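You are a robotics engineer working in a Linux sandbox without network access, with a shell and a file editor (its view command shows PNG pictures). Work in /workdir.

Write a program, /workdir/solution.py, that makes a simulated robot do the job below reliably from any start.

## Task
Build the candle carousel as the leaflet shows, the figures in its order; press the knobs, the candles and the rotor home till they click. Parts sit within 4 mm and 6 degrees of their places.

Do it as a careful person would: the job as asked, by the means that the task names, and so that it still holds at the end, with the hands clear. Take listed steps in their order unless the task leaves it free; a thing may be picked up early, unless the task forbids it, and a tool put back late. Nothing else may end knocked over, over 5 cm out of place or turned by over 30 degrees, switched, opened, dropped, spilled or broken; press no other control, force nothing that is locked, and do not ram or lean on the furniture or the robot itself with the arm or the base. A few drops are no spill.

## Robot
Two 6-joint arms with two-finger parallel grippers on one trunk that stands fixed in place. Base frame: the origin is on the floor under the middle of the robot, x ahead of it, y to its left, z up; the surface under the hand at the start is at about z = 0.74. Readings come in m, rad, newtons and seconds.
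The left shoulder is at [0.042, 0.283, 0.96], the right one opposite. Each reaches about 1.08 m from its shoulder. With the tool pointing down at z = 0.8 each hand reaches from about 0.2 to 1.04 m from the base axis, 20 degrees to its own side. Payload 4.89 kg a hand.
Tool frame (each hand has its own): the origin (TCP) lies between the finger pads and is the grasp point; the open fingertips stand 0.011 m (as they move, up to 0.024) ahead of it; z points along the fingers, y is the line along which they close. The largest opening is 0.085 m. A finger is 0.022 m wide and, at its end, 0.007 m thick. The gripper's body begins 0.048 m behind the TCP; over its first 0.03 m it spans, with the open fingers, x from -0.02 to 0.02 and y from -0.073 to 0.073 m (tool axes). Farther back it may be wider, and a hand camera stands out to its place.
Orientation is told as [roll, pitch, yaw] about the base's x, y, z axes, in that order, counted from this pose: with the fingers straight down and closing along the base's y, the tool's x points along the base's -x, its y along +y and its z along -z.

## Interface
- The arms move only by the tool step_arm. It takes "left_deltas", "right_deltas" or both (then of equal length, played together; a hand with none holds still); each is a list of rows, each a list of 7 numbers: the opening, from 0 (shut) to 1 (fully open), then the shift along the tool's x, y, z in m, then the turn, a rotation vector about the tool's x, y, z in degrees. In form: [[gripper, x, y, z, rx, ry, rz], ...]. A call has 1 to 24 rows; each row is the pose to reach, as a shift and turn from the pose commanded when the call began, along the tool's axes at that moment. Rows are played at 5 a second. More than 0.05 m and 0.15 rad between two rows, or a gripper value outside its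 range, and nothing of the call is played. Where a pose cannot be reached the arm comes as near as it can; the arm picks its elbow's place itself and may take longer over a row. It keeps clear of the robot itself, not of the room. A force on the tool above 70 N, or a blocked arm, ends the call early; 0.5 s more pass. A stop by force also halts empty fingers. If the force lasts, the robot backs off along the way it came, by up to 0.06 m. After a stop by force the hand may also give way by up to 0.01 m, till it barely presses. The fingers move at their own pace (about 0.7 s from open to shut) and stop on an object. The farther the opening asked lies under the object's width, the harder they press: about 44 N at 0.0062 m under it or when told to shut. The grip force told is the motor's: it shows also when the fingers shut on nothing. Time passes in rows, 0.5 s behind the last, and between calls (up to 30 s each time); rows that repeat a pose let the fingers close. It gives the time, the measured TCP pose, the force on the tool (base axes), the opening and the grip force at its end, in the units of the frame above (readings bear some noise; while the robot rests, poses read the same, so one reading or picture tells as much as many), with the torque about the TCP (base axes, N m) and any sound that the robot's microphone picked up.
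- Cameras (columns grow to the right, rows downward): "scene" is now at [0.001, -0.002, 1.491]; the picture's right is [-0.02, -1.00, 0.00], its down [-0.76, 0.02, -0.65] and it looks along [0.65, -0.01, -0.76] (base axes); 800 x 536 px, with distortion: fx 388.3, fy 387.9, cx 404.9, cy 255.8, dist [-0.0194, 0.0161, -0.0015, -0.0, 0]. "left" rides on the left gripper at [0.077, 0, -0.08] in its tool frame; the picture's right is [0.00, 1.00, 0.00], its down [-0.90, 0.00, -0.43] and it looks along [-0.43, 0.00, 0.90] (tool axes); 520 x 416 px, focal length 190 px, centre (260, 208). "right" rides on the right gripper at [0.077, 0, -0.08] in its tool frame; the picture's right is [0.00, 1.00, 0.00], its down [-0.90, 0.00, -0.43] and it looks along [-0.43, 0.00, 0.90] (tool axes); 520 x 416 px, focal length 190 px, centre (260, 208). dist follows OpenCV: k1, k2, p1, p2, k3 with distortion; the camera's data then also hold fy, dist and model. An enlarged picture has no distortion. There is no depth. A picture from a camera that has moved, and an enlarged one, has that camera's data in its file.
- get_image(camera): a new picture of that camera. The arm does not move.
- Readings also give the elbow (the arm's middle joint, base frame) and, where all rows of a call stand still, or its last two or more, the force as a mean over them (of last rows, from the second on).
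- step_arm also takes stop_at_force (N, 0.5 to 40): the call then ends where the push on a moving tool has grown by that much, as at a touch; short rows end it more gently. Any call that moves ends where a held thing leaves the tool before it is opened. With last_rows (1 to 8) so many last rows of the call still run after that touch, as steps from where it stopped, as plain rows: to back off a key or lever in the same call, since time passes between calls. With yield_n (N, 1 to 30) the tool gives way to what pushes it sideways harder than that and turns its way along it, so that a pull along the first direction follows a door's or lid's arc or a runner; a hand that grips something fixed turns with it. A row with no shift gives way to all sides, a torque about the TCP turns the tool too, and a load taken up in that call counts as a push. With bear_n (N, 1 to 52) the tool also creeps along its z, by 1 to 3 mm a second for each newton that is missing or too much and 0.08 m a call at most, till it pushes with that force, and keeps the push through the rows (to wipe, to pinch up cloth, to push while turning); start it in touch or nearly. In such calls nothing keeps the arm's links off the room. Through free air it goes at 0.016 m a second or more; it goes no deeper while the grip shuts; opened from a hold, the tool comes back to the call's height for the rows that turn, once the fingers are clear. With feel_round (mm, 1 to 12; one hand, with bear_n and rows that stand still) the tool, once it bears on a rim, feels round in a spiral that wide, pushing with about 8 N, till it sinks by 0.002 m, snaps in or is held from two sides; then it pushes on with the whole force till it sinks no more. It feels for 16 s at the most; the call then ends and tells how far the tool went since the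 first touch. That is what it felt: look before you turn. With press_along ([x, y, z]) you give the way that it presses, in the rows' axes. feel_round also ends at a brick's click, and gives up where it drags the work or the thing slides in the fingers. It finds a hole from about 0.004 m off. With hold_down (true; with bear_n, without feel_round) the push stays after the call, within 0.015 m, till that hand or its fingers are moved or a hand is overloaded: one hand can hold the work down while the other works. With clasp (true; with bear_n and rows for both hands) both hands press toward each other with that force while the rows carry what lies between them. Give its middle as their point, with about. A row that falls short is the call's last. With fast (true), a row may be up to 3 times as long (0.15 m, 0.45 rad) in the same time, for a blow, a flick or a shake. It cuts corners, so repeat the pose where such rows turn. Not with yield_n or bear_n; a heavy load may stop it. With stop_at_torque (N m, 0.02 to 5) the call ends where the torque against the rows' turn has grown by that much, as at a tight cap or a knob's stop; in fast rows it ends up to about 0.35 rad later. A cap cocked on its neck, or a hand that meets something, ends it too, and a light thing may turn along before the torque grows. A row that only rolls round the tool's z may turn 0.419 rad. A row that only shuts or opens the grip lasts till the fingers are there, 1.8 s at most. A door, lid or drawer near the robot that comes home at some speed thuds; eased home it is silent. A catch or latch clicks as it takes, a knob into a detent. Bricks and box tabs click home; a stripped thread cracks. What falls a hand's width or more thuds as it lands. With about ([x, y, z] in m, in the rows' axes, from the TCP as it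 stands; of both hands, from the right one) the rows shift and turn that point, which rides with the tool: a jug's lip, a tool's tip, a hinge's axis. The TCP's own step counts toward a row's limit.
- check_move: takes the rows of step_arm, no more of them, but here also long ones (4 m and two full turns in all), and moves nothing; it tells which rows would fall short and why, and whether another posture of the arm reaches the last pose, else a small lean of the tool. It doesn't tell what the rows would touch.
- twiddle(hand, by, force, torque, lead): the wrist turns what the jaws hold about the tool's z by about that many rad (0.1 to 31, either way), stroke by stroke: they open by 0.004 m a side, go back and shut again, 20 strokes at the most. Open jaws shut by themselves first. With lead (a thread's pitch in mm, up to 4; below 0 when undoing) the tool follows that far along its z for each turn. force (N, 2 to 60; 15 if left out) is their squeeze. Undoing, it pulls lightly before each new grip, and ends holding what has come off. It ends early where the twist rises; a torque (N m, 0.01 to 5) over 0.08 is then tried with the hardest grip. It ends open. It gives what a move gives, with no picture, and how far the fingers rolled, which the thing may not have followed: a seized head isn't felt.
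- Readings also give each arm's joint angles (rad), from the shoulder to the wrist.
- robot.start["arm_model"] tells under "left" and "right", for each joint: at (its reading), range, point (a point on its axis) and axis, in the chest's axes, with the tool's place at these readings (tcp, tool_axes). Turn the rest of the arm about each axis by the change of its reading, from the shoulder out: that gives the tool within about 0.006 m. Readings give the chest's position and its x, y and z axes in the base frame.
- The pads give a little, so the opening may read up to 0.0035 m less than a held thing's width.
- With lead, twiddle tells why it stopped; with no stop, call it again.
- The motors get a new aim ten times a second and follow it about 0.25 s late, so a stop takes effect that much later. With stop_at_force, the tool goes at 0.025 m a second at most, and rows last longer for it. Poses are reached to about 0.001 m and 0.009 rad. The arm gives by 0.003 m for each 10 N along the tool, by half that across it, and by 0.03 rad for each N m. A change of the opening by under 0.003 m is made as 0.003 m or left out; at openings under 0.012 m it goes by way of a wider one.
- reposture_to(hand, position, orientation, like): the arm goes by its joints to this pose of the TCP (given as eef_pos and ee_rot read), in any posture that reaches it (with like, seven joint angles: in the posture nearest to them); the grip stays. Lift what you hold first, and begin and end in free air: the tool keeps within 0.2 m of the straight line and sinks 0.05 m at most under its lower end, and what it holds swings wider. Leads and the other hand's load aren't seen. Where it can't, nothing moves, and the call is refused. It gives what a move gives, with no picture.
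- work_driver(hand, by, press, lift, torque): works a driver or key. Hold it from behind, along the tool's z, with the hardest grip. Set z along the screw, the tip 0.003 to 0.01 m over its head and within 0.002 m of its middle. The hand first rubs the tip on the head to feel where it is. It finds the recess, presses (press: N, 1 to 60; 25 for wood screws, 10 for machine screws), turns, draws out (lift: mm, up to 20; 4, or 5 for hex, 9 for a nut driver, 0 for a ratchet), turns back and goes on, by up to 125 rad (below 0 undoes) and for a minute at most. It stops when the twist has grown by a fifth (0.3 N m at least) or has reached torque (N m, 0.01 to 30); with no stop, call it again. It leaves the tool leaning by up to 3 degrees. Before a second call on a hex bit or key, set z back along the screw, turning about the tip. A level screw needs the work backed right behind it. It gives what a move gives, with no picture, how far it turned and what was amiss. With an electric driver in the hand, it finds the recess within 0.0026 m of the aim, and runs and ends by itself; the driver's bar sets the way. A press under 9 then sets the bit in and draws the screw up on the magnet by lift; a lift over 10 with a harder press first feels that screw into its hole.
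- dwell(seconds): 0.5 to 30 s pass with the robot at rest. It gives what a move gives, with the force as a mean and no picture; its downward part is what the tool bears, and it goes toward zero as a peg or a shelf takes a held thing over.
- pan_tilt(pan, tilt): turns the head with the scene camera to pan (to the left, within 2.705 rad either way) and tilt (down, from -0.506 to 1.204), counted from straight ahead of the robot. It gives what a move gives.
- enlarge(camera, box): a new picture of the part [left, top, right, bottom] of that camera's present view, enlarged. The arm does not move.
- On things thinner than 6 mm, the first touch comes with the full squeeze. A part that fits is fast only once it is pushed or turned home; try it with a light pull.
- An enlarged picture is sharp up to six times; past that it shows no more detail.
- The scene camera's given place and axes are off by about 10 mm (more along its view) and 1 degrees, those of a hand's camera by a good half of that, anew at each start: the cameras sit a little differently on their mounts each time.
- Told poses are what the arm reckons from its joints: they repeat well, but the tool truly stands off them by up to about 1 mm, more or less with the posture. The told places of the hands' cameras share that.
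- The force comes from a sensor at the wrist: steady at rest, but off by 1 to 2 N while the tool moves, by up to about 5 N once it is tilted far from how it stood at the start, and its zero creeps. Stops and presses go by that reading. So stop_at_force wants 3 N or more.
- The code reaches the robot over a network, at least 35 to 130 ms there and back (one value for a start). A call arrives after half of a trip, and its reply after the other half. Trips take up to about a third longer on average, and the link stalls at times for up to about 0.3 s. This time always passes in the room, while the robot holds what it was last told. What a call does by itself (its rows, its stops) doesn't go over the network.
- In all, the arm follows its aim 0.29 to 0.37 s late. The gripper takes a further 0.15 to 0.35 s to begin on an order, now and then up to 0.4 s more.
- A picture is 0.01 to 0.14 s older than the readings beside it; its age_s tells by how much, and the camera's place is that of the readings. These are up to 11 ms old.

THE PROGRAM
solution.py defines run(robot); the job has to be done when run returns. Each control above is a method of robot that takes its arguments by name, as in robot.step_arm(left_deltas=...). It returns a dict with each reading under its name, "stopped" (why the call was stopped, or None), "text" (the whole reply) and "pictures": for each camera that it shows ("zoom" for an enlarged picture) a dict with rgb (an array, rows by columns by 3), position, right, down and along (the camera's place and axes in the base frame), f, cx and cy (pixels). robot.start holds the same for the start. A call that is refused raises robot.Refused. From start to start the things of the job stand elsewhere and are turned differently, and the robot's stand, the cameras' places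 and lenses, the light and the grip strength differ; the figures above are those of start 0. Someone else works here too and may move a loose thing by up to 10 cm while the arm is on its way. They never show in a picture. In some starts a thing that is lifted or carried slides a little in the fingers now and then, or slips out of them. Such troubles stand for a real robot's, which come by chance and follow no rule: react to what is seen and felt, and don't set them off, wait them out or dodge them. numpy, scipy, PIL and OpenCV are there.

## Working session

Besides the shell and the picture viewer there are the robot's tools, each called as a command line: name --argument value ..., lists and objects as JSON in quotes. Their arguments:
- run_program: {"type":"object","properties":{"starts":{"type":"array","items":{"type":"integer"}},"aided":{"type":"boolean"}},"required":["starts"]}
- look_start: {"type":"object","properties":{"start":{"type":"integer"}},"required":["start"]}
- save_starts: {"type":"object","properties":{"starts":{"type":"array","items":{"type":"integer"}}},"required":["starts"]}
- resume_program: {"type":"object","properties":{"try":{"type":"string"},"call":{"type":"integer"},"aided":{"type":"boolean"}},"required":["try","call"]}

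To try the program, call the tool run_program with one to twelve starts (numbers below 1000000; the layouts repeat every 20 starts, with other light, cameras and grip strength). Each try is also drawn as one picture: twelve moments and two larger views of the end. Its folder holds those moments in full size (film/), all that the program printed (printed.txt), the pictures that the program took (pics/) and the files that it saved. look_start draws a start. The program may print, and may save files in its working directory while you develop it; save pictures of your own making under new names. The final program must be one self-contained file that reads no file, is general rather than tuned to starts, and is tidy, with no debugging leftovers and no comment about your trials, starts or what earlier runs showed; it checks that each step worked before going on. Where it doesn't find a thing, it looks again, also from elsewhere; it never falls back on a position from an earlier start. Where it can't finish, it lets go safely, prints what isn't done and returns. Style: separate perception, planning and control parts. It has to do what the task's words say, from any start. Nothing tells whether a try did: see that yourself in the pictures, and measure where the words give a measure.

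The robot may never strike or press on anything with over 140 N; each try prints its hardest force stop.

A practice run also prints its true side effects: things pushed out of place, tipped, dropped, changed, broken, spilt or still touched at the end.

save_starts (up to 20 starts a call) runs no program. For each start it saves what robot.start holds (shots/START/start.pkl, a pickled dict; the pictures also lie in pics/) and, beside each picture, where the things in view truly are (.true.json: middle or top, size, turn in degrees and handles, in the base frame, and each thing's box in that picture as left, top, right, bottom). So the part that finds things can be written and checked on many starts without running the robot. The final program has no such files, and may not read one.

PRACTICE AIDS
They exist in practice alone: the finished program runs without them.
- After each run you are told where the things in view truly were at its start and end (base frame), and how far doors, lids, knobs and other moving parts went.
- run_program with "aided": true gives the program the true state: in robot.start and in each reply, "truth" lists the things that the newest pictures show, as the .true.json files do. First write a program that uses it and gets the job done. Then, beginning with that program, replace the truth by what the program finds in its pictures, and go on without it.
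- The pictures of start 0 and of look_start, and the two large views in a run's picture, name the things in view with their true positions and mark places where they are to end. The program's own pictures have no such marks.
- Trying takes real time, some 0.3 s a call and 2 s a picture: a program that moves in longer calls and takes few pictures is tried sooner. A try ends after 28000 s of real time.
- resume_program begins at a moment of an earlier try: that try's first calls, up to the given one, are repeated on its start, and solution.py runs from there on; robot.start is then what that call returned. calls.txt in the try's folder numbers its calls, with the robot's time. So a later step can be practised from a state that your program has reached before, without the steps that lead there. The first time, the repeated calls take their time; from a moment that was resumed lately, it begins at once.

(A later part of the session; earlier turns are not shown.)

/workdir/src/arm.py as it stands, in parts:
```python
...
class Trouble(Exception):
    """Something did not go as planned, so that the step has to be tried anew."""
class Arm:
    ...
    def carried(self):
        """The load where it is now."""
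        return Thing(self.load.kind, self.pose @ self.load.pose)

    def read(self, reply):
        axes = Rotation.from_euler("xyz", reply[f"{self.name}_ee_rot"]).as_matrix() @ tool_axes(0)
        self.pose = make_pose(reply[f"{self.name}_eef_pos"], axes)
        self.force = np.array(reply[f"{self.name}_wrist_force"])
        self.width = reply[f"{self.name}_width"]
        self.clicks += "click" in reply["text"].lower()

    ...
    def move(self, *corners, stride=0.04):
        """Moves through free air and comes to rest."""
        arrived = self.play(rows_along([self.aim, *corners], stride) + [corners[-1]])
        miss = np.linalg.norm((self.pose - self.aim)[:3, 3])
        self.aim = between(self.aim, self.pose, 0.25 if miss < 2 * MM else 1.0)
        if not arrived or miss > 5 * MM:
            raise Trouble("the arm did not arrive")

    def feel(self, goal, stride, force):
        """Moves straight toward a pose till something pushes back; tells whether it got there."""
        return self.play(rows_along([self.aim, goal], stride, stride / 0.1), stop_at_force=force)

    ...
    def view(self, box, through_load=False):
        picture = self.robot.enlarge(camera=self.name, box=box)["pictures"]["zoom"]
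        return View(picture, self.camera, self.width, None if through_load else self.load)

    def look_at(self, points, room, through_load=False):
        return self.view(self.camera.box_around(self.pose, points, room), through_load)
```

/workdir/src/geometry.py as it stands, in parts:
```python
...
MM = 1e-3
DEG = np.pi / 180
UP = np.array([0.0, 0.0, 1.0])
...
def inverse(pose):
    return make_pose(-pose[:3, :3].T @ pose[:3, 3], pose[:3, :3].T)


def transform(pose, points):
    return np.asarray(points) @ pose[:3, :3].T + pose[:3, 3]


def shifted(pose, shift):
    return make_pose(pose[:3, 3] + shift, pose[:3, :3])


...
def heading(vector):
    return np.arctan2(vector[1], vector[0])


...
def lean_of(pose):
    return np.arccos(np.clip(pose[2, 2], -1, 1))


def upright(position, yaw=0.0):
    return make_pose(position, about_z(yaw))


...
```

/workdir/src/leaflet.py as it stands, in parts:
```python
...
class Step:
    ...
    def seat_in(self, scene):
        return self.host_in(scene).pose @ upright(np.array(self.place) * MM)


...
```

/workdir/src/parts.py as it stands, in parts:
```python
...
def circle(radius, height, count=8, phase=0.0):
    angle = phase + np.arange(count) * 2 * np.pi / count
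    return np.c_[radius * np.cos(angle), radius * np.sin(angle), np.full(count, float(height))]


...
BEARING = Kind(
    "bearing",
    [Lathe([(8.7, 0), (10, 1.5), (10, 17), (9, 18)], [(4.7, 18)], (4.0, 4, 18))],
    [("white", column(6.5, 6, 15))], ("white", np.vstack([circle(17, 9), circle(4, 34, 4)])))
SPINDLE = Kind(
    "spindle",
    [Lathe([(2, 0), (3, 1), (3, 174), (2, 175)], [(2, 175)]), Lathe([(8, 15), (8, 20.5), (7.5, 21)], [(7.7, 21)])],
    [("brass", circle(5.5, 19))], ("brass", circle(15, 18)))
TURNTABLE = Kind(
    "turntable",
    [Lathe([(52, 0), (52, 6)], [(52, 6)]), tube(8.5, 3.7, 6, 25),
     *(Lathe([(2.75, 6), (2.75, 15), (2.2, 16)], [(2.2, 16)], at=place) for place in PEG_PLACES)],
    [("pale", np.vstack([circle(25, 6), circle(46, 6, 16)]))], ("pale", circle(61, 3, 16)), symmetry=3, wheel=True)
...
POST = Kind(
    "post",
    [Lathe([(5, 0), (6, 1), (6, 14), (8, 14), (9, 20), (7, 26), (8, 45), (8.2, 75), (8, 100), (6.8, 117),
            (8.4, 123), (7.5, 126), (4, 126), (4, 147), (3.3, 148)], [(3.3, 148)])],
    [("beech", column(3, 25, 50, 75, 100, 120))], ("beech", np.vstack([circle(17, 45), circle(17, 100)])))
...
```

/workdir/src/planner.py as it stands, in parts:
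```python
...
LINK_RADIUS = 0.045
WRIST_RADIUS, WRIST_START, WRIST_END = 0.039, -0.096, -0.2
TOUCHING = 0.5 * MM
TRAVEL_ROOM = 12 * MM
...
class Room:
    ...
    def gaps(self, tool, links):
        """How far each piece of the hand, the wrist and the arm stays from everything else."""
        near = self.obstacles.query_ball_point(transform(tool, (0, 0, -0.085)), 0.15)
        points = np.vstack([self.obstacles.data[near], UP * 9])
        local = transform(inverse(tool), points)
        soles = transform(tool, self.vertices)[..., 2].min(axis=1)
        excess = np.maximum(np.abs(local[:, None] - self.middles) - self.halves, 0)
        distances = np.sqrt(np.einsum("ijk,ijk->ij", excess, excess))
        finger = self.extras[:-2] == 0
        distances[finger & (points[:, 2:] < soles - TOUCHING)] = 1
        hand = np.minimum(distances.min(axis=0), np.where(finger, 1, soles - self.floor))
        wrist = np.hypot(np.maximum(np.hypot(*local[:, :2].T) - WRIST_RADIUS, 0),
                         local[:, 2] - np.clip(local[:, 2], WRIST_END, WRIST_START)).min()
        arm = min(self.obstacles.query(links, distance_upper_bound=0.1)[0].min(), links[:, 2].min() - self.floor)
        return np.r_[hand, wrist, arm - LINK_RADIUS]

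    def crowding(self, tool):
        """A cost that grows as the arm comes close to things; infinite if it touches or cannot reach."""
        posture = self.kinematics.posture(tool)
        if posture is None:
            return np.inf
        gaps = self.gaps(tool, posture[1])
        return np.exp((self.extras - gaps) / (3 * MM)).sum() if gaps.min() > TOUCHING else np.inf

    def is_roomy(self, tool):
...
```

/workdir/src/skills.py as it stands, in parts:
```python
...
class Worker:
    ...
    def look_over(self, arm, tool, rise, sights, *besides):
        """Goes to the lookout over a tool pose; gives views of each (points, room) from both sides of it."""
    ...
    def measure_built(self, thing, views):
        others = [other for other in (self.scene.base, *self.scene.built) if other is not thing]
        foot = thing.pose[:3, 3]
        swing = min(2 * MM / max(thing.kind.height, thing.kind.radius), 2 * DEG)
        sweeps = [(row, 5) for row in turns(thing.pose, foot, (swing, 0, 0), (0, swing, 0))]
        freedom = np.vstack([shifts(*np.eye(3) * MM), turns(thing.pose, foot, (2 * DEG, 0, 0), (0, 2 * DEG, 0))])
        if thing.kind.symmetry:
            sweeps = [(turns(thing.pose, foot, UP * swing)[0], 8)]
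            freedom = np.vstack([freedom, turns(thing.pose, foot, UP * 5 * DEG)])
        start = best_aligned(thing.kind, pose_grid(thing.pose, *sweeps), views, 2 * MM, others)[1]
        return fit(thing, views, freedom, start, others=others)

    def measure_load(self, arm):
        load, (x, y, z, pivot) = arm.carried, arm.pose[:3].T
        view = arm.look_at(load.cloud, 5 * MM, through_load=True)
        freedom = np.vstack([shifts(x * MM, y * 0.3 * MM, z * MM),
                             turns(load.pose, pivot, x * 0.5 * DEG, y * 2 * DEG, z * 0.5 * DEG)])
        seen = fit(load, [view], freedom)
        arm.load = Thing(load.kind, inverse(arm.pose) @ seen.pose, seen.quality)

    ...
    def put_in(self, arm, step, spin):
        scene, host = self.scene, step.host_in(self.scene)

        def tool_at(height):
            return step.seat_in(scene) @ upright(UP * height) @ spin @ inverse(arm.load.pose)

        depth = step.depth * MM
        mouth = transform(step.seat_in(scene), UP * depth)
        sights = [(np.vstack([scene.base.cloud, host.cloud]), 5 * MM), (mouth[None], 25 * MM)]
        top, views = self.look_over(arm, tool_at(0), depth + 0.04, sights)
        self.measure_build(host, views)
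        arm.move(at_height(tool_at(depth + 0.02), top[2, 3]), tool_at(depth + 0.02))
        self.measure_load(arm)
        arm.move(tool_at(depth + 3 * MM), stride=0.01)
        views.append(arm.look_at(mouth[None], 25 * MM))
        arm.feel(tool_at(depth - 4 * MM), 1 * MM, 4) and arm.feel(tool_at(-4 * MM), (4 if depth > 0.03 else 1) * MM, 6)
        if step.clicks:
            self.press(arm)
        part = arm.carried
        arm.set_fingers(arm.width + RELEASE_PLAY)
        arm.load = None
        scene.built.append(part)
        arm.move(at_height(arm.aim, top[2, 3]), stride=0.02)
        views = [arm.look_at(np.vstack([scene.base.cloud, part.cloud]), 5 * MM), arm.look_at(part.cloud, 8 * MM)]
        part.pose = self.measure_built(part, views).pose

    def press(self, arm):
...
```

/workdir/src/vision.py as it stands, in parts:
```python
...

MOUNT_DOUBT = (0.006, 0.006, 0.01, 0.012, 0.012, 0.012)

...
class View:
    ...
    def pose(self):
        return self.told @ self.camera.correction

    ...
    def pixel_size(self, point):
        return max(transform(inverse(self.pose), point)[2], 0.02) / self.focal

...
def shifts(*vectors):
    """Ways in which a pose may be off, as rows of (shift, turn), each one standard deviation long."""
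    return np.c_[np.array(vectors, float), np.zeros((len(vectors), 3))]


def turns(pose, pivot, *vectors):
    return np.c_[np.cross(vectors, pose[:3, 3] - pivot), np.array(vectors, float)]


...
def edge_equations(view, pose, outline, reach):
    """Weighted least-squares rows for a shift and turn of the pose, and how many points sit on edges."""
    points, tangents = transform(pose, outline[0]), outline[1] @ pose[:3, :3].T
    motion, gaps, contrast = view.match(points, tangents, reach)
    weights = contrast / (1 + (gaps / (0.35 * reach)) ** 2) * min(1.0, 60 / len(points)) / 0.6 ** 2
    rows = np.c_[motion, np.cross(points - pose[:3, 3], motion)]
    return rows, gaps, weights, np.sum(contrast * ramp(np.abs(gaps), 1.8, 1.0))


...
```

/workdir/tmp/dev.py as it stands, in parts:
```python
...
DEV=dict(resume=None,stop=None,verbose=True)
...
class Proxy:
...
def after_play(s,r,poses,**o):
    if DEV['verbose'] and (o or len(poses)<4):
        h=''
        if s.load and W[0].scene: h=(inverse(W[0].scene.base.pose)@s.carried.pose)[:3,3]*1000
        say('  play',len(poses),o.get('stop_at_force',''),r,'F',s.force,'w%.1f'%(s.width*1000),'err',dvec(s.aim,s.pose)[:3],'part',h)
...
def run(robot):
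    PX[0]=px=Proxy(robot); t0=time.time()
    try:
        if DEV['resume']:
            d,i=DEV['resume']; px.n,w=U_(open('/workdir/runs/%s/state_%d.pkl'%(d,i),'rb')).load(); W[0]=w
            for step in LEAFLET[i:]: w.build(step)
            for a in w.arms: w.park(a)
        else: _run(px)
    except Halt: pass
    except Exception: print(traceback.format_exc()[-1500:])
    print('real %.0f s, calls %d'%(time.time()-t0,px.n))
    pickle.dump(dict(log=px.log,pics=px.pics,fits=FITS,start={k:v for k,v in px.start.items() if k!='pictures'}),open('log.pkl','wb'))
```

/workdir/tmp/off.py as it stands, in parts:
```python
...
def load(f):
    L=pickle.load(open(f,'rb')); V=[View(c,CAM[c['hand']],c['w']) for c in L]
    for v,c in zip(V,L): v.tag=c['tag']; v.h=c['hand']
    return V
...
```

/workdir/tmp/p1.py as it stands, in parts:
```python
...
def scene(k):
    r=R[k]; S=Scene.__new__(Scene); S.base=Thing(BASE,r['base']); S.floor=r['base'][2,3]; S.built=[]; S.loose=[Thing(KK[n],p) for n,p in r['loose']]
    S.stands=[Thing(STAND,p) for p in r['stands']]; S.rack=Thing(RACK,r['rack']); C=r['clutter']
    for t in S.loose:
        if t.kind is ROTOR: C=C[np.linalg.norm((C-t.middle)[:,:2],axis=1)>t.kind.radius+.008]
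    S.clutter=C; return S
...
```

View /workdir/tmp/a.png

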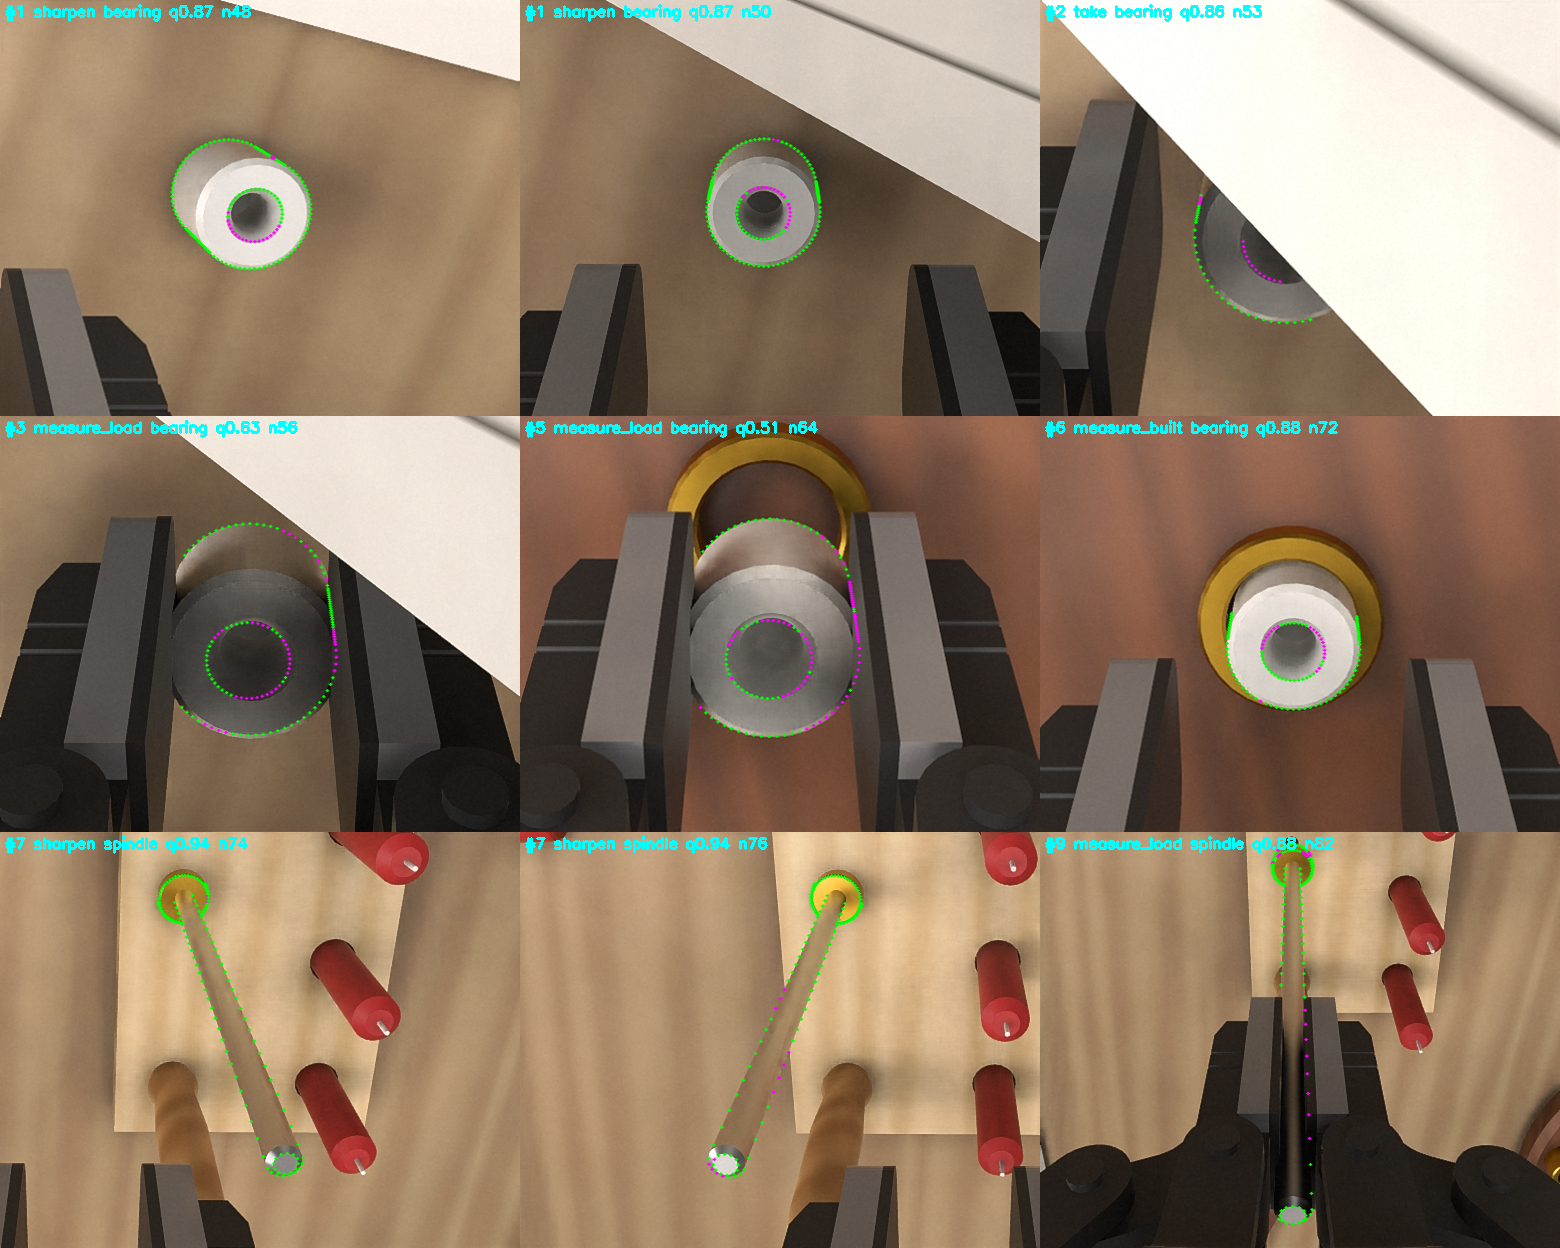

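```bash
cd /workdir && python - <<'E'
s=open('src/vision.py').read()
s=s.replace('''    weights = contrast / (1 + (gaps / (0.35 * reach)) ** 2) * min(1.0, 60 / len(points)) / 0.6 ** 2
''','''    variance = 0.6 ** 2 + (SHAPE_DOUBT / view.pixel_size(points.mean(axis=0))) ** 2
    weights = contrast / (1 + (gaps / (0.35 * reach)) ** 2) * min(1.0, 60 / len(points)) / variance
''').replace("MOUNT_DOUBT = (","SHAPE_DOUBT = 0.3 * MM\nMOUNT_DOUBT = (")
open('src/vision.py','w').write(s)
s=open('src/planner.py').read()
s=s.replace('''        return np.r_[hand, wrist, arm - LINK_RADIUS]
''','''        return np.r_[hand, wrist, arm - LINK_RADIUS]

    def is_blind(self, tool):
        """Whether something stands between the camera and the fingers."""
        return self.obstacles.query(transform(tool, SIGHT_LINE), distance_upper_bound=9 * MM)[0].min() < np.inf
''').replace('''        return np.exp((self.extras - gaps) / (3 * MM)).sum() if gaps.min() > TOUCHING else np.inf
''','''        if gaps.min() < TOUCHING:
            return np.inf
        return np.exp((self.extras - gaps) / (3 * MM)).sum() + 1.5 * self.is_blind(tool)
''').replace("TOUCHING = 0.5","SIGHT_LINE = np.linspace((0.077, 0, -0.08), (0.02, 0, -0.005), 10)\nTOUCHING = 0.5")
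open('src/planner.py','w').write(s)
s=open('src/skills.py').read()
s=s.replace('''        freedom = np.vstack([shifts(x * MM, y * 0.3 * MM, z * MM),
                             turns(load.pose, pivot, x * 0.5 * DEG, y * 2 * DEG, z * 0.5 * DEG)])''','''        freedom = np.vstack([shifts(x * 0.3 * MM, y * 0.2 * MM, z * 0.3 * MM),
                             turns(load.pose, pivot, x * 0.2 * DEG, y * 0.5 * DEG, z * 0.2 * DEG)])''')
s=s.replace('''        freedom = np.vstack([shifts(*np.eye(3) * MM), turns(thing.pose, foot, (2 * DEG, 0, 0), (0, 2 * DEG, 0))])''','''        lean = 2 * DEG if thing.kind in (SPINDLE, POST, TURNTABLE) else 0.3 * DEG
        sweeps = sweeps if thing.kind in (SPINDLE, POST) else [(row, 2) for row in shifts(*np.eye(3) * MM)]
        freedom = np.vstack([shifts(*np.eye(3) * MM), turns(thing.pose, foot, (lean, 0, 0), (0, lean, 0))])''')
s=s.replace('''        arm.feel(tool_at(depth - 4 * MM), 1 * MM, 4) and arm.feel(tool_at(-4 * MM), (4 if depth > 0.03 else 1) * MM, 6)
''','''        for aside in [(0, 0)] + [tuple(each) for each in np.vstack([circle(1.2, 0, 6), circle(2.4, 0, 10)])[:, :2] * MM]:
            aside = np.r_[aside, 0]
            if aside.any():
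                arm.move(shifted(arm.aim, UP * 2 * MM), shifted(tool_at(depth + 2 * MM), aside), stride=0.01)
            if arm.feel(shifted(tool_at(depth - 4 * MM), aside), 1 * MM, 4):
                break
        else:
            raise Trouble("it does not go in")
        if depth > 0.03:
            arm.feel(shifted(tool_at(4 * MM), aside), 4 * MM, 6)
        arm.feel(shifted(tool_at(-4 * MM), aside), 1 * MM, 6)
        if (inverse(step.seat_in(scene)) @ arm.carried.pose)[2, 3] > 15 * MM:
            raise Trouble("it is stuck")
''')
s=s.replace('''        views = [arm.look_at(np.vstack([scene.base.cloud, part.cloud]), 5 * MM), arm.look_at(part.cloud, 8 * MM)]
        part.pose = self.measure_built(part, views).pose
''','''        _, views = self.look_over(arm, top, 0, [(part.cloud, 8 * MM)])
        part.pose = self.measure_built(part, views).pose
        if part.kind in (BEARING, TURNTABLE) and lean_of(part.pose) < 1 * DEG:
            part.pose = upright(part.pose[:3, 3], heading(part.pose[:3, 0]))
''')
open('src/skills.py','w').write(s)
s=open('tmp/dev.py').read()
s=s.replace("if DEV['verbose'] and (o or len(poses)<4):","if DEV['verbose'] and (o and s.load or len(poses)<3 or not r):")
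s=s.replace("print(traceback.format_exc()[-1500:])","print(traceback.format_exc()[-DEV.get('tb',300):])")
s=s.replace("    print('real %.0f s","    sys.stdout=out; print(''.join(l for l in buf.getvalue().splitlines(True) if any(w in l for w in DEV.get('keys',('!','Trouble','Error','Not done'))))[-700:]); open('full.txt','w').write(buf.getvalue())\n    print('real %.0f s")
s=s.replace("PX[0]=px=Proxy(robot); t0=time.time()","PX[0]=px=Proxy(robot); t0=time.time(); out=sys.stdout; sys.stdout=buf=io.StringIO()")
open('tmp/dev.py','w').write(s)
E
./mk ""
```

```text
1774 lines
```

run_program --starts '[0,3,6,9]'

```text
start 0: the program ran to its end; ended at 261 s after 179 calls; force stops 0; side effects: none; picture: runs/013_start0/film.png
truly, at the start (base frame, m): carousel base middle [0.595, 0.048, 0.756], turned -180.0 degrees; spindle bearing middle [0.435, -0.036, 0.749], turned -100.0 degrees; carousel spindle middle [0.751, -0.215, 0.832], turned 96.0 degrees; carousel turntable middle [0.536, 0.242, 0.752], turned 62.0 degrees; wooden fir middle [0.525, -0.183, 0.766], turned -50.0 degrees; wooden snowman middle [0.454, -0.135, 0.763], turned 124.0 degrees; wooden gnome middle [0.405, -0.149, 0.766], turned 91.0 degrees; carousel post middle [0.744, -0.147, 0.819], turned 96.0 degrees; carousel post middle [0.758, -0.284, 0.819], turned 96.0 degrees; carousel crossbar middle [0.755, 0.056, 0.745], turned -93.0 degrees; post knob middle [0.434, -0.268, 0.749], turned -110.0 degrees; post knob middle [0.415, -0.074, 0.749], turned 171.0 degrees; carousel rotor middle [0.709, 0.251, 0.761], turned 86.0 degrees; carousel candle middle [0.692, -0.152, 0.778], turned 96.0 degrees; carousel candle middle [0.697, -0.198, 0.778], turned 96.0 degrees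; carousel candle middle [0.701, -0.243, 0.778], turned 96.0 degrees
truly, at the end (base frame, m): carousel base middle [0.595, 0.048, 0.756], turned -180.0 degrees; spindle bearing middle [0.596, 0.049, 0.767], turned -99.0 degrees; carousel spindle middle [0.59, 0.045, 0.85], turned 90.0 degrees; carousel turntable middle [0.594, 0.048, 0.797], turned 94.0 degrees; wooden fir middle [0.525, -0.183, 0.766], turned -50.0 degrees; wooden snowman middle [0.561, -0.077, 0.75], turned -166.0 degrees; wooden gnome middle [0.577, 0.015, 0.814], turned 97.0 degrees; carousel post middle [0.744, -0.147, 0.819], turned 96.0 degrees; carousel post middle [0.758, -0.284, 0.819], turned 96.0 degrees; carousel crossbar middle [0.755, 0.056, 0.745], turned -93.0 degrees; post knob middle [0.434, -0.268, 0.749], turned -110.0 degrees; post knob middle [0.415, -0.074, 0.749], turned 171.0 degrees; carousel rotor middle [0.709, 0.251, 0.761], turned 86.0 degrees; carousel candle middle [0.692, -0.152, 0.778], turned 96.0 degrees; carousel candle middle [0.697, -0.198, 0.778], turned 96.0 degrees; carousel candle middle [0.701, -0.243, 0.778], turned 96.0 degrees
[179]   ! stopped in row 7 (right hand): the held thing left the tool; the commanded pose is now the measured one
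    raise Trouble("the arm did not arrive")
<run_path>.Trouble: the arm did not arrive

real 302 s, calls 179

start 3: the program ran to its end; ended at 428 s after 292 calls; force stops 0; side effects: py post0 is still touched; picture: runs/013_start3/film.png
truly, at the start (base frame, m): carousel base middle [0.663, 0.089, 0.756], turned -82.0 degrees; spindle bearing middle [0.712, -0.075, 0.749], turned -16.0 degrees; carousel spindle middle [0.805, -0.198, 0.832], turned 86.0 degrees; carousel turntable middle [0.53, 0.305, 0.752], turned 31.0 degrees; wooden fir middle [0.59, -0.071, 0.766], turned -151.0 degrees; wooden snowman middle [0.471, -0.254, 0.763], turned 102.0 degrees; wooden gnome middle [0.514, -0.155, 0.766], turned 13.0 degrees; carousel post middle [0.81, -0.129, 0.819], turned 86.0 degrees; carousel post middle [0.801, -0.267, 0.819], turned 86.0 degrees; carousel crossbar middle [0.818, 0.077, 0.745], turned 82.0 degrees; post knob middle [0.485, 0.117, 0.749], turned 124.0 degrees; post knob middle [0.516, -0.02, 0.749], turned -144.0 degrees; carousel rotor middle [0.713, 0.322, 0.761], turned 0.0 degrees; carousel candle middle [0.758, -0.126, 0.778], turned 86.0 degrees; carousel candle middle [0.755, -0.172, 0.778], turned 86.0 degrees; carousel candle middle [0.752, -0.217, 0.778], turned 86.0 degrees
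truly, at the end (base frame, m): carousel base middle [0.663, 0.089, 0.756], turned -82.0 degrees; spindle bearing middle [0.662, 0.087, 0.77], turned -19.0 degrees; carousel spindle middle [0.658, 0.039, 0.839], turned 95.0 degrees; carousel turntable middle [0.661, 0.069, 0.795], turned 29.0 degrees; wooden fir middle [0.616, -0.071, 0.749], turned -40.0 degrees; wooden snowman middle [0.704, 0.018, 0.77], turned -113.0 degrees; wooden gnome middle [0.624, 0.057, 0.81], turned 14.0 degrees; carousel post middle [0.801, -0.137, 0.819], turned 88.0 degrees; carousel post middle [0.652, 0.162, 0.832], turned 82.0 degrees; carousel crossbar middle [0.818, 0.077, 0.745], turned 82.0 degrees; post knob middle [0.485, 0.117, 0.749], turned 124.0 degrees; post knob middle [0.516, -0.02, 0.749], turned -144.0 degrees; carousel rotor middle [0.713, 0.322, 0.761], turned 0.0 degrees; carousel candle middle [0.758, -0.126, 0.778], turned 86.0 degrees; carousel candle middle [0.755, -0.172, 0.778], turned 86.0 degrees; carousel candle middle [0.752, -0.218, 0.778], turned 86.0 degrees
    raise Trouble("the arm did not arrive")
<run_path>.Trouble: the arm did not arrive

real 558 s, calls 292

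start 6: the program ran to its end; ended at 317 s after 223 calls; force stops 0; side effects: py post1 is still touched; picture: runs/013_start6/film.png
truly, at the start (base frame, m): carousel base middle [0.495, -0.097, 0.756], turned 1.0 degrees; spindle bearing middle [0.674, -0.152, 0.749], turned -130.0 degrees; carousel spindle middle [0.774, -0.296, 0.832], turned 96.0 degrees; carousel turntable middle [0.52, 0.137, 0.752], turned -52.0 degrees; wooden fir middle [0.635, -0.205, 0.766], turned 148.0 degrees; wooden snowman middle [0.853, -0.379, 0.763], turned 61.0 degrees; wooden gnome middle [0.931, -0.341, 0.766], turned -23.0 degrees; carousel post middle [0.766, -0.227, 0.819], turned 96.0 degrees; carousel post middle [0.781, -0.365, 0.819], turned 96.0 degrees; carousel crossbar middle [0.715, -0.054, 0.745], turned 5.0 degrees; post knob middle [0.626, -0.304, 0.749], turned 21.0 degrees; post knob middle [0.717, -0.165, 0.749], turned 109.0 degrees; carousel rotor middle [0.759, 0.093, 0.761], turned 90.0 degrees; carousel candle middle [0.715, -0.233, 0.778], turned 96.0 degrees; carousel candle middle [0.72, -0.279, 0.778], turned 96.0 degrees; carousel candle middle [0.725, -0.324, 0.778], turned 96.0 degrees
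truly, at the end (base frame, m): carousel base middle [0.495, -0.097, 0.756], turned 1.0 degrees; spindle bearing middle [0.494, -0.097, 0.767], turned -129.0 degrees; carousel spindle middle [0.501, -0.096, 0.85], turned 91.0 degrees; carousel turntable middle [0.496, -0.097, 0.796], turned -38.0 degrees; wooden fir middle [0.533, -0.101, 0.814], turned 64.0 degrees; wooden snowman middle [0.484, -0.063, 0.815], turned -151.0 degrees; wooden gnome middle [0.476, -0.124, 0.819], turned -16.0 degrees; carousel post middle [0.767, -0.231, 0.819], turned 95.0 degrees; carousel post middle [0.776, -0.371, 0.819], turned 95.0 degrees; carousel crossbar middle [0.715, -0.054, 0.745], turned 5.0 degrees; post knob middle [0.626, -0.304, 0.749], turned 21.0 degrees; post knob middle [0.717, -0.165, 0.749], turned 109.0 degrees; carousel rotor middle [0.759, 0.093, 0.761], turned 90.0 degrees; carousel candle middle [0.715, -0.235, 0.778], turned 95.0 degrees; carousel candle middle [0.719, -0.281, 0.778], turned 95.0 degrees; carousel candle middle [0.723, -0.327, 0.778], turned 95.0 degrees
    raise Trouble("the arm did not arrive")
<run_path>.Trouble: the arm did not arrive

real 392 s, calls 223

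start 9: the program ran to its end; ended at 235 s after 162 calls; force stops 0; side effects: none; picture: runs/013_start9/film.png
truly, at the start (base frame, m): carousel base middle [0.669, 0.036, 0.756], turned -94.0 degrees; spindle bearing middle [0.663, -0.143, 0.749], turned -178.0 degrees; carousel spindle middle [0.79, -0.235, 0.832], turned 89.0 degrees; carousel turntable middle [0.61, 0.234, 0.752], turned -113.0 degrees; wooden fir middle [0.861, -0.381, 0.766], turned 135.0 degrees; wooden snowman middle [0.614, -0.143, 0.763], turned -136.0 degrees; wooden gnome middle [0.604, -0.258, 0.766], turned -84.0 degrees; carousel post middle [0.791, -0.166, 0.819], turned 89.0 degrees; carousel post middle [0.788, -0.304, 0.819], turned 89.0 degrees; carousel crossbar middle [0.83, -0.036, 0.745], turned -85.0 degrees; post knob middle [0.582, -0.193, 0.749], turned -41.0 degrees; post knob middle [0.521, 0.034, 0.749], turned 154.0 degrees; carousel rotor middle [0.78, 0.235, 0.761], turned 90.0 degrees; carousel candle middle [0.739, -0.164, 0.778], turned 89.0 degrees; carousel candle middle [0.738, -0.21, 0.778], turned 89.0 degrees; carousel candle middle [0.737, -0.256, 0.778], turned 89.0 degrees
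truly, at the end (base frame, m): carousel base middle [0.669, 0.036, 0.756], turned -94.0 degrees; spindle bearing middle [0.67, 0.036, 0.767], turned 176.0 degrees; carousel spindle middle [0.662, 0.036, 0.85], turned 85.0 degrees; carousel turntable middle [0.668, 0.036, 0.797], turned -95.0 degrees; wooden fir middle [0.861, -0.381, 0.766], turned 135.0 degrees; wooden snowman middle [0.535, -0.11, 0.763], turned -137.0 degrees; wooden gnome middle [0.63, 0.039, 0.814], turned -91.0 degrees; carousel post middle [0.791, -0.166, 0.819], turned 89.0 degrees; carousel post middle [0.788, -0.304, 0.819], turned 89.0 degrees; carousel crossbar middle [0.83, -0.036, 0.745], turned -85.0 degrees; post knob middle [0.582, -0.193, 0.749], turned -41.0 degrees; post knob middle [0.521, 0.034, 0.749], turned 154.0 degrees; carousel rotor middle [0.78, 0.235, 0.761], turned 90.0 degrees; carousel candle middle [0.739, -0.164, 0.778], turned 89.0 degrees; carousel candle middle [0.738, -0.21, 0.778], turned 89.0 degrees; carousel candle middle [0.737, -0.256, 0.778], turned 89.0 degrees
    raise Trouble("the part is not there")
<run_path>.Trouble: the part is not there

real 277 s, calls 162
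```

```bash
cd /workdir && ls && wc -l src/*.py && cat build.py mk && cat src/geometry.py src/shapes.py
```

```text
build.py
mk
pics
runs
shots
solution.py
src
start0
tmp
   86 src/arm.py
   88 src/geometry.py
   10 src/job.py
   49 src/kinematics.py
   34 src/leaflet.py
  154 src/parts.py
  310 src/planner.py
  277 src/search.py
  171 src/shapes.py
  217 src/skills.py
  301 src/vision.py
 1697 total
"""python build.py [extra files...]: joins src/*.py (and dev files) into solution.py"""
import sys,re,os
ORDER=['geometry','shapes','parts','vision','search','kinematics','planner','leaflet','arm','skills','job']
out=[]
for f in [f'src/{m}.py' for m in ORDER]+sys.argv[1:]:
    if not os.path.exists(f): continue
    t=open(f).read()
    t=re.sub(r'^from (%s) import \*\n'%'|'.join(ORDER),'',t,flags=re.M)
    out.append(t.strip('\n')+'\n')
open('solution.py','w').write('\n\n'.join(out))
print(sum(o.count('\n') for o in out),'lines')
#!/bin/bash
# ./mk [python overrides]: dev build
cd /workdir; echo "$1" > tmp/over.py; python build.py tmp/dev.py tmp/over.py && python -c "import ast;ast.parse(open('solution.py').read())"
import functools
import itertools
from dataclasses import dataclass

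import cv2
import numpy as np
from scipy import ndimage
from scipy.spatial import cKDTree
from scipy.spatial.transform import Rotation

# ======================================================================================
# Geometry. Poses are 4 x 4 matrices; lengths are in metres and angles in radians.
# ======================================================================================

MM = 1e-3
DEG = np.pi / 180
UP = np.array([0.0, 0.0, 1.0])


def make_pose(position=(0, 0, 0), axes=None):
    pose = np.eye(4)
    pose[:3, 3] = position
    if axes is not None:
        pose[:3, :3] = axes
    return pose


def turn(vector):
    return cv2.Rodrigues(np.asarray(vector, float))[0]


def turn_vector(axes):
    return Rotation.from_matrix(axes).as_rotvec()


def about_z(angle):
    return turn([0, 0, angle])


def inverse(pose):
    return make_pose(-pose[:3, :3].T @ pose[:3, 3], pose[:3, :3].T)


def transform(pose, points):
    return np.asarray(points) @ pose[:3, :3].T + pose[:3, 3]


def shifted(pose, shift):
    return make_pose(pose[:3, 3] + shift, pose[:3, :3])


def nudged(pose, step):
    """The pose shifted by step[:3] and turned about its own origin by step[3:]."""
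    return make_pose(pose[:3, 3] + step[:3], turn(step[3:]) @ pose[:3, :3])


def offset(start, end):
    """The step that nudges one pose into another."""
    return np.r_[end[:3, 3] - start[:3, 3], turn_vector(end[:3, :3] @ start[:3, :3].T)]


def between(start, end, share):
    return nudged(start, share * offset(start, end))


def unit(vector):
    return vector / np.maximum(np.linalg.norm(vector, axis=-1, keepdims=True), 1e-12)


def heading(vector):
    return np.arctan2(vector[1], vector[0])


def wrap(angle, period=2 * np.pi):
    return (angle + period / 2) % period - period / 2


def lean_of(pose):
    return np.arccos(np.clip(pose[2, 2], -1, 1))


def upright(position, yaw=0.0):
    return make_pose(position, about_z(yaw))


def tool_axes(yaw, tilt=0.0):
    """Fingers down, tipped by `tilt` toward the heading `yaw`; the camera trails behind."""
    return about_z(yaw) @ turn([0, -tilt, 0]) @ np.diag([-1.0, 1.0, -1.0])
from geometry import *
# ======================================================================================
# Shapes: solids that can tell their outline as a camera sees it.
# ======================================================================================


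class Lathe:
    """A turned solid about a vertical axis, given in mm.

    profile: (radius, height) from foot to top; rims: circles that show as edges;
    bore: (radius, from height, to height) of a hole along the axis.
    """

    def __init__(self, profile, rims=(), bore=None, at=(0, 0)):
        self.profile = np.array(profile, float) * MM
        self.rims = np.array(rims, float).reshape(-1, 2) * MM
        self.bore = None if bore is None else np.array(bore, float) * MM
        self.at = np.array([*at, 0.0]) * MM
        self.radius = self.profile[:, 0].max()
        self.low, self.high = self.profile[[0, -1], 1]
        self.centre = self.at + UP * (self.low + self.high) / 2
        self.reach = np.hypot(self.radius, (self.high - self.low) / 2)
        self.shell = np.vstack([self.ring(radius, height, 6 * MM)[0] for radius, height in self.profile])

    def contains(self, points, margin=0.0):
        local = points - self.at
        radial, height = np.hypot(local[..., 0], local[..., 1]), local[..., 2]
        wall = np.interp(height, self.profile[:, 1], self.profile[:, 0])
        inside = (radial < wall - margin) & (height > self.low + margin) & (height < self.high - margin)
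        if self.bore is not None:
            radius, low, high = self.bore
            inside &= ~((radial < radius + margin) & (height > low - margin) & (height < high + margin))
        return inside

    def cuts(self, points, eye, margin):
        rays = unit(eye - points)
        first = np.maximum(np.sum((self.centre - points) * rays, axis=1) - self.reach, 0.3 * MM)
        depths = first[:, None] + np.linspace(0, 1, 60) ** 1.6 * 2 * self.reach
        return self.contains(points[:, None] + depths[..., None] * rays[:, None], margin).any(axis=1)

    def ring(self, radius, height, spacing):
        count = int(np.clip(2 * np.pi * radius / spacing, 12, 72))
        angle = np.arange(count) * 2 * np.pi / count
        outward = np.c_[np.cos(angle), np.sin(angle), np.zeros(count)]
        return self.at + radius * outward + height * UP, outward

    def edges(self, eye, spacing):
        """Points and tangents of the rims and of the silhouette from `eye`."""
        points, tangents = [], []
        for radius, height in self.rims:
            ring, outward = self.ring(radius, height, spacing)
            points.append(ring)
            tangents.append(np.cross(UP, outward))
        closed = np.vstack([[0, self.low], self.profile, [0, self.high]])
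        runs = np.diff(closed, axis=0)
        normals = unit(np.c_[runs[:, 1], -runs[:, 0]])
        for k, (radius, height) in enumerate(self.profile):
            if len(self.rims) and np.abs(self.rims - [radius, height]).max(axis=1).min() < 1e-5:
                continue
            ring, outward = self.ring(radius, height, spacing)
            below, above = (np.sum((n[0] * outward + n[1] * UP) * (eye - ring), axis=1) > 0
                            for n in normals[k:k + 2])
            points.append(ring[below != above])
            tangents.append(np.cross(UP, outward)[below != above])
        local = eye - self.at
        for start, run, normal in zip(closed, runs, normals):
            length = np.linalg.norm(run)
            if normal[0] < 0.2 or length < 0.5 * spacing:
                continue
            cosine = (start[0] - normal[1] / normal[0] * (local[2] - start[1])) / max(np.hypot(*local[:2]), 1e-9)
            if abs(cosine) >= 1:
                continue
            count = int(np.clip(length / spacing, 1, 30))
            line = start + np.outer((np.arange(count) + 0.5) / count, run)
            for side in (-1, 1):
                angle = heading(local) + side * np.arccos(cosine)
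                outward = np.array([np.cos(angle), np.sin(angle), 0])
                points.append(self.at + np.outer(line[:, 0], outward) + np.outer(line[:, 1], UP))
                tangents.append(np.tile((run[0] * outward + run[1] * UP) / length, (count, 1)))
        return np.vstack(points), np.vstack(tangents)

    def surface(self, spacing):
        outline = np.vstack([self.profile, [0, self.high]])
        travel = np.r_[0, np.cumsum(np.linalg.norm(np.diff(outline, axis=0), axis=1))]
        stops = np.linspace(0, travel[-1], int(travel[-1] / spacing) + 2)
        radii, heights = (np.interp(stops, travel, column) for column in outline.T)
        return np.vstack([self.ring(r, h, spacing)[0] for r, h in zip(radii, heights)])


class Block:
    """A box between two corners (mm) in a frame of its own."""

    def __init__(self, low, high, frame=None):
        self.corners = np.sort(np.array([low, high], float), axis=0) * MM
        self.frame = np.eye(4) if frame is None else frame
        self.into = inverse(self.frame)
        self.middle = self.corners.mean(axis=0)
        self.half = self.corners[1] - self.middle
        self.centre = transform(self.frame, self.middle)
        self.reach = np.linalg.norm(self.half)
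        self.vertices = transform(self.frame, list(itertools.product(*self.corners.T)))

    @property
    def shell(self):
        return self.edges(None, 0.02)[0] if self.reach > 0.05 else self.vertices

    def cuts(self, points, eye, margin):
        start = transform(self.into, points) - self.middle
        run = transform(self.into, eye) - self.middle - start + 1e-12
        near, far = np.sort([(side * (self.half - margin) - start) / run for side in (-1, 1)], axis=0)
        return np.maximum(near.max(axis=1), 0) < np.minimum(far.min(axis=1), 1)

    def distance(self, points):
        excess = np.abs(transform(self.into, points) - self.middle) - self.half
        return np.linalg.norm(np.maximum(excess, 0), axis=-1) + np.minimum(excess.max(axis=-1), 0)

    def edges(self, eye, spacing):
        pairs = [[a, b] for a, b in itertools.combinations(range(8), 2) if a ^ b in (1, 2, 4)]
        return straight_edges(self.vertices[pairs], spacing)

    def surface(self, spacing):
        ticks = [np.linspace(low, high, int((high - low) / spacing) + 2) for low, high in self.corners.T]
        grid = np.stack(np.meshgrid(*ticks), axis=-1).reshape(-1, 3)
        return transform(self.frame, grid[np.isclose(np.abs(grid - self.middle), self.half).any(axis=1)])


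class Vane:
    """A thin, flat and convex plate, given by its corners in metres."""

    def __init__(self, corners):
        self.shell, self.centre = corners, corners.mean(axis=0)
        self.reach = np.linalg.norm(corners - self.centre, axis=1).max()
        self.sides = list(zip(corners, np.roll(corners, -1, axis=0)))
        self.normal = unit(np.cross(corners[1] - corners[0], corners[2] - corners[1]))
        self.inward = unit(np.cross(self.normal, np.roll(corners, -1, axis=0) - corners))

    def cuts(self, points, eye, margin):
        share = (self.centre - points) @ self.normal / ((eye - points) @ self.normal + 1e-12)
        hits = points + share[:, None] * (eye - points)
        depth = np.sum((hits[:, None] - self.shell) * self.inward, axis=-1).min(axis=1)
        return (share > 0.005) & (share < 1) & (depth > margin)

    def edges(self, eye, spacing):
        return straight_edges(self.sides, spacing)

    def surface(self, spacing):
        rim = self.edges(None, spacing)[0]
        return np.vstack([rim, (rim[::2] + self.centre) / 2])


def straight_edges(ends, spacing):
    """Points and tangents along straight edges, each given by its two ends."""
    points, tangents = [], []
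    for start, end in ends:
        count = int(np.clip(np.linalg.norm(end - start) / spacing, 1, 30))
        points.append(start + np.outer((np.arange(count) + 0.5) / count, end - start))
        tangents.append(np.tile(unit(end - start), (count, 1)))
    return np.vstack(points), np.vstack(tangents)


def hidden_by(solids, points, eye, margin=0.15 * MM):
    """Which points are cut off from the eye by the solids (all in one frame)."""
    hidden = np.zeros(len(points), bool)
    rays = unit(eye - points)
    for solid in solids:
        along = np.sum((solid.centre - points) * rays, axis=1)
        miss = np.linalg.norm(points + along[:, None] * rays - solid.centre, axis=1)
        near = np.flatnonzero((miss < solid.reach) & (along > -solid.reach) & ~hidden)
        if len(near):
            hidden[near] = solid.cuts(points[near], eye, margin)
    return hidden
```

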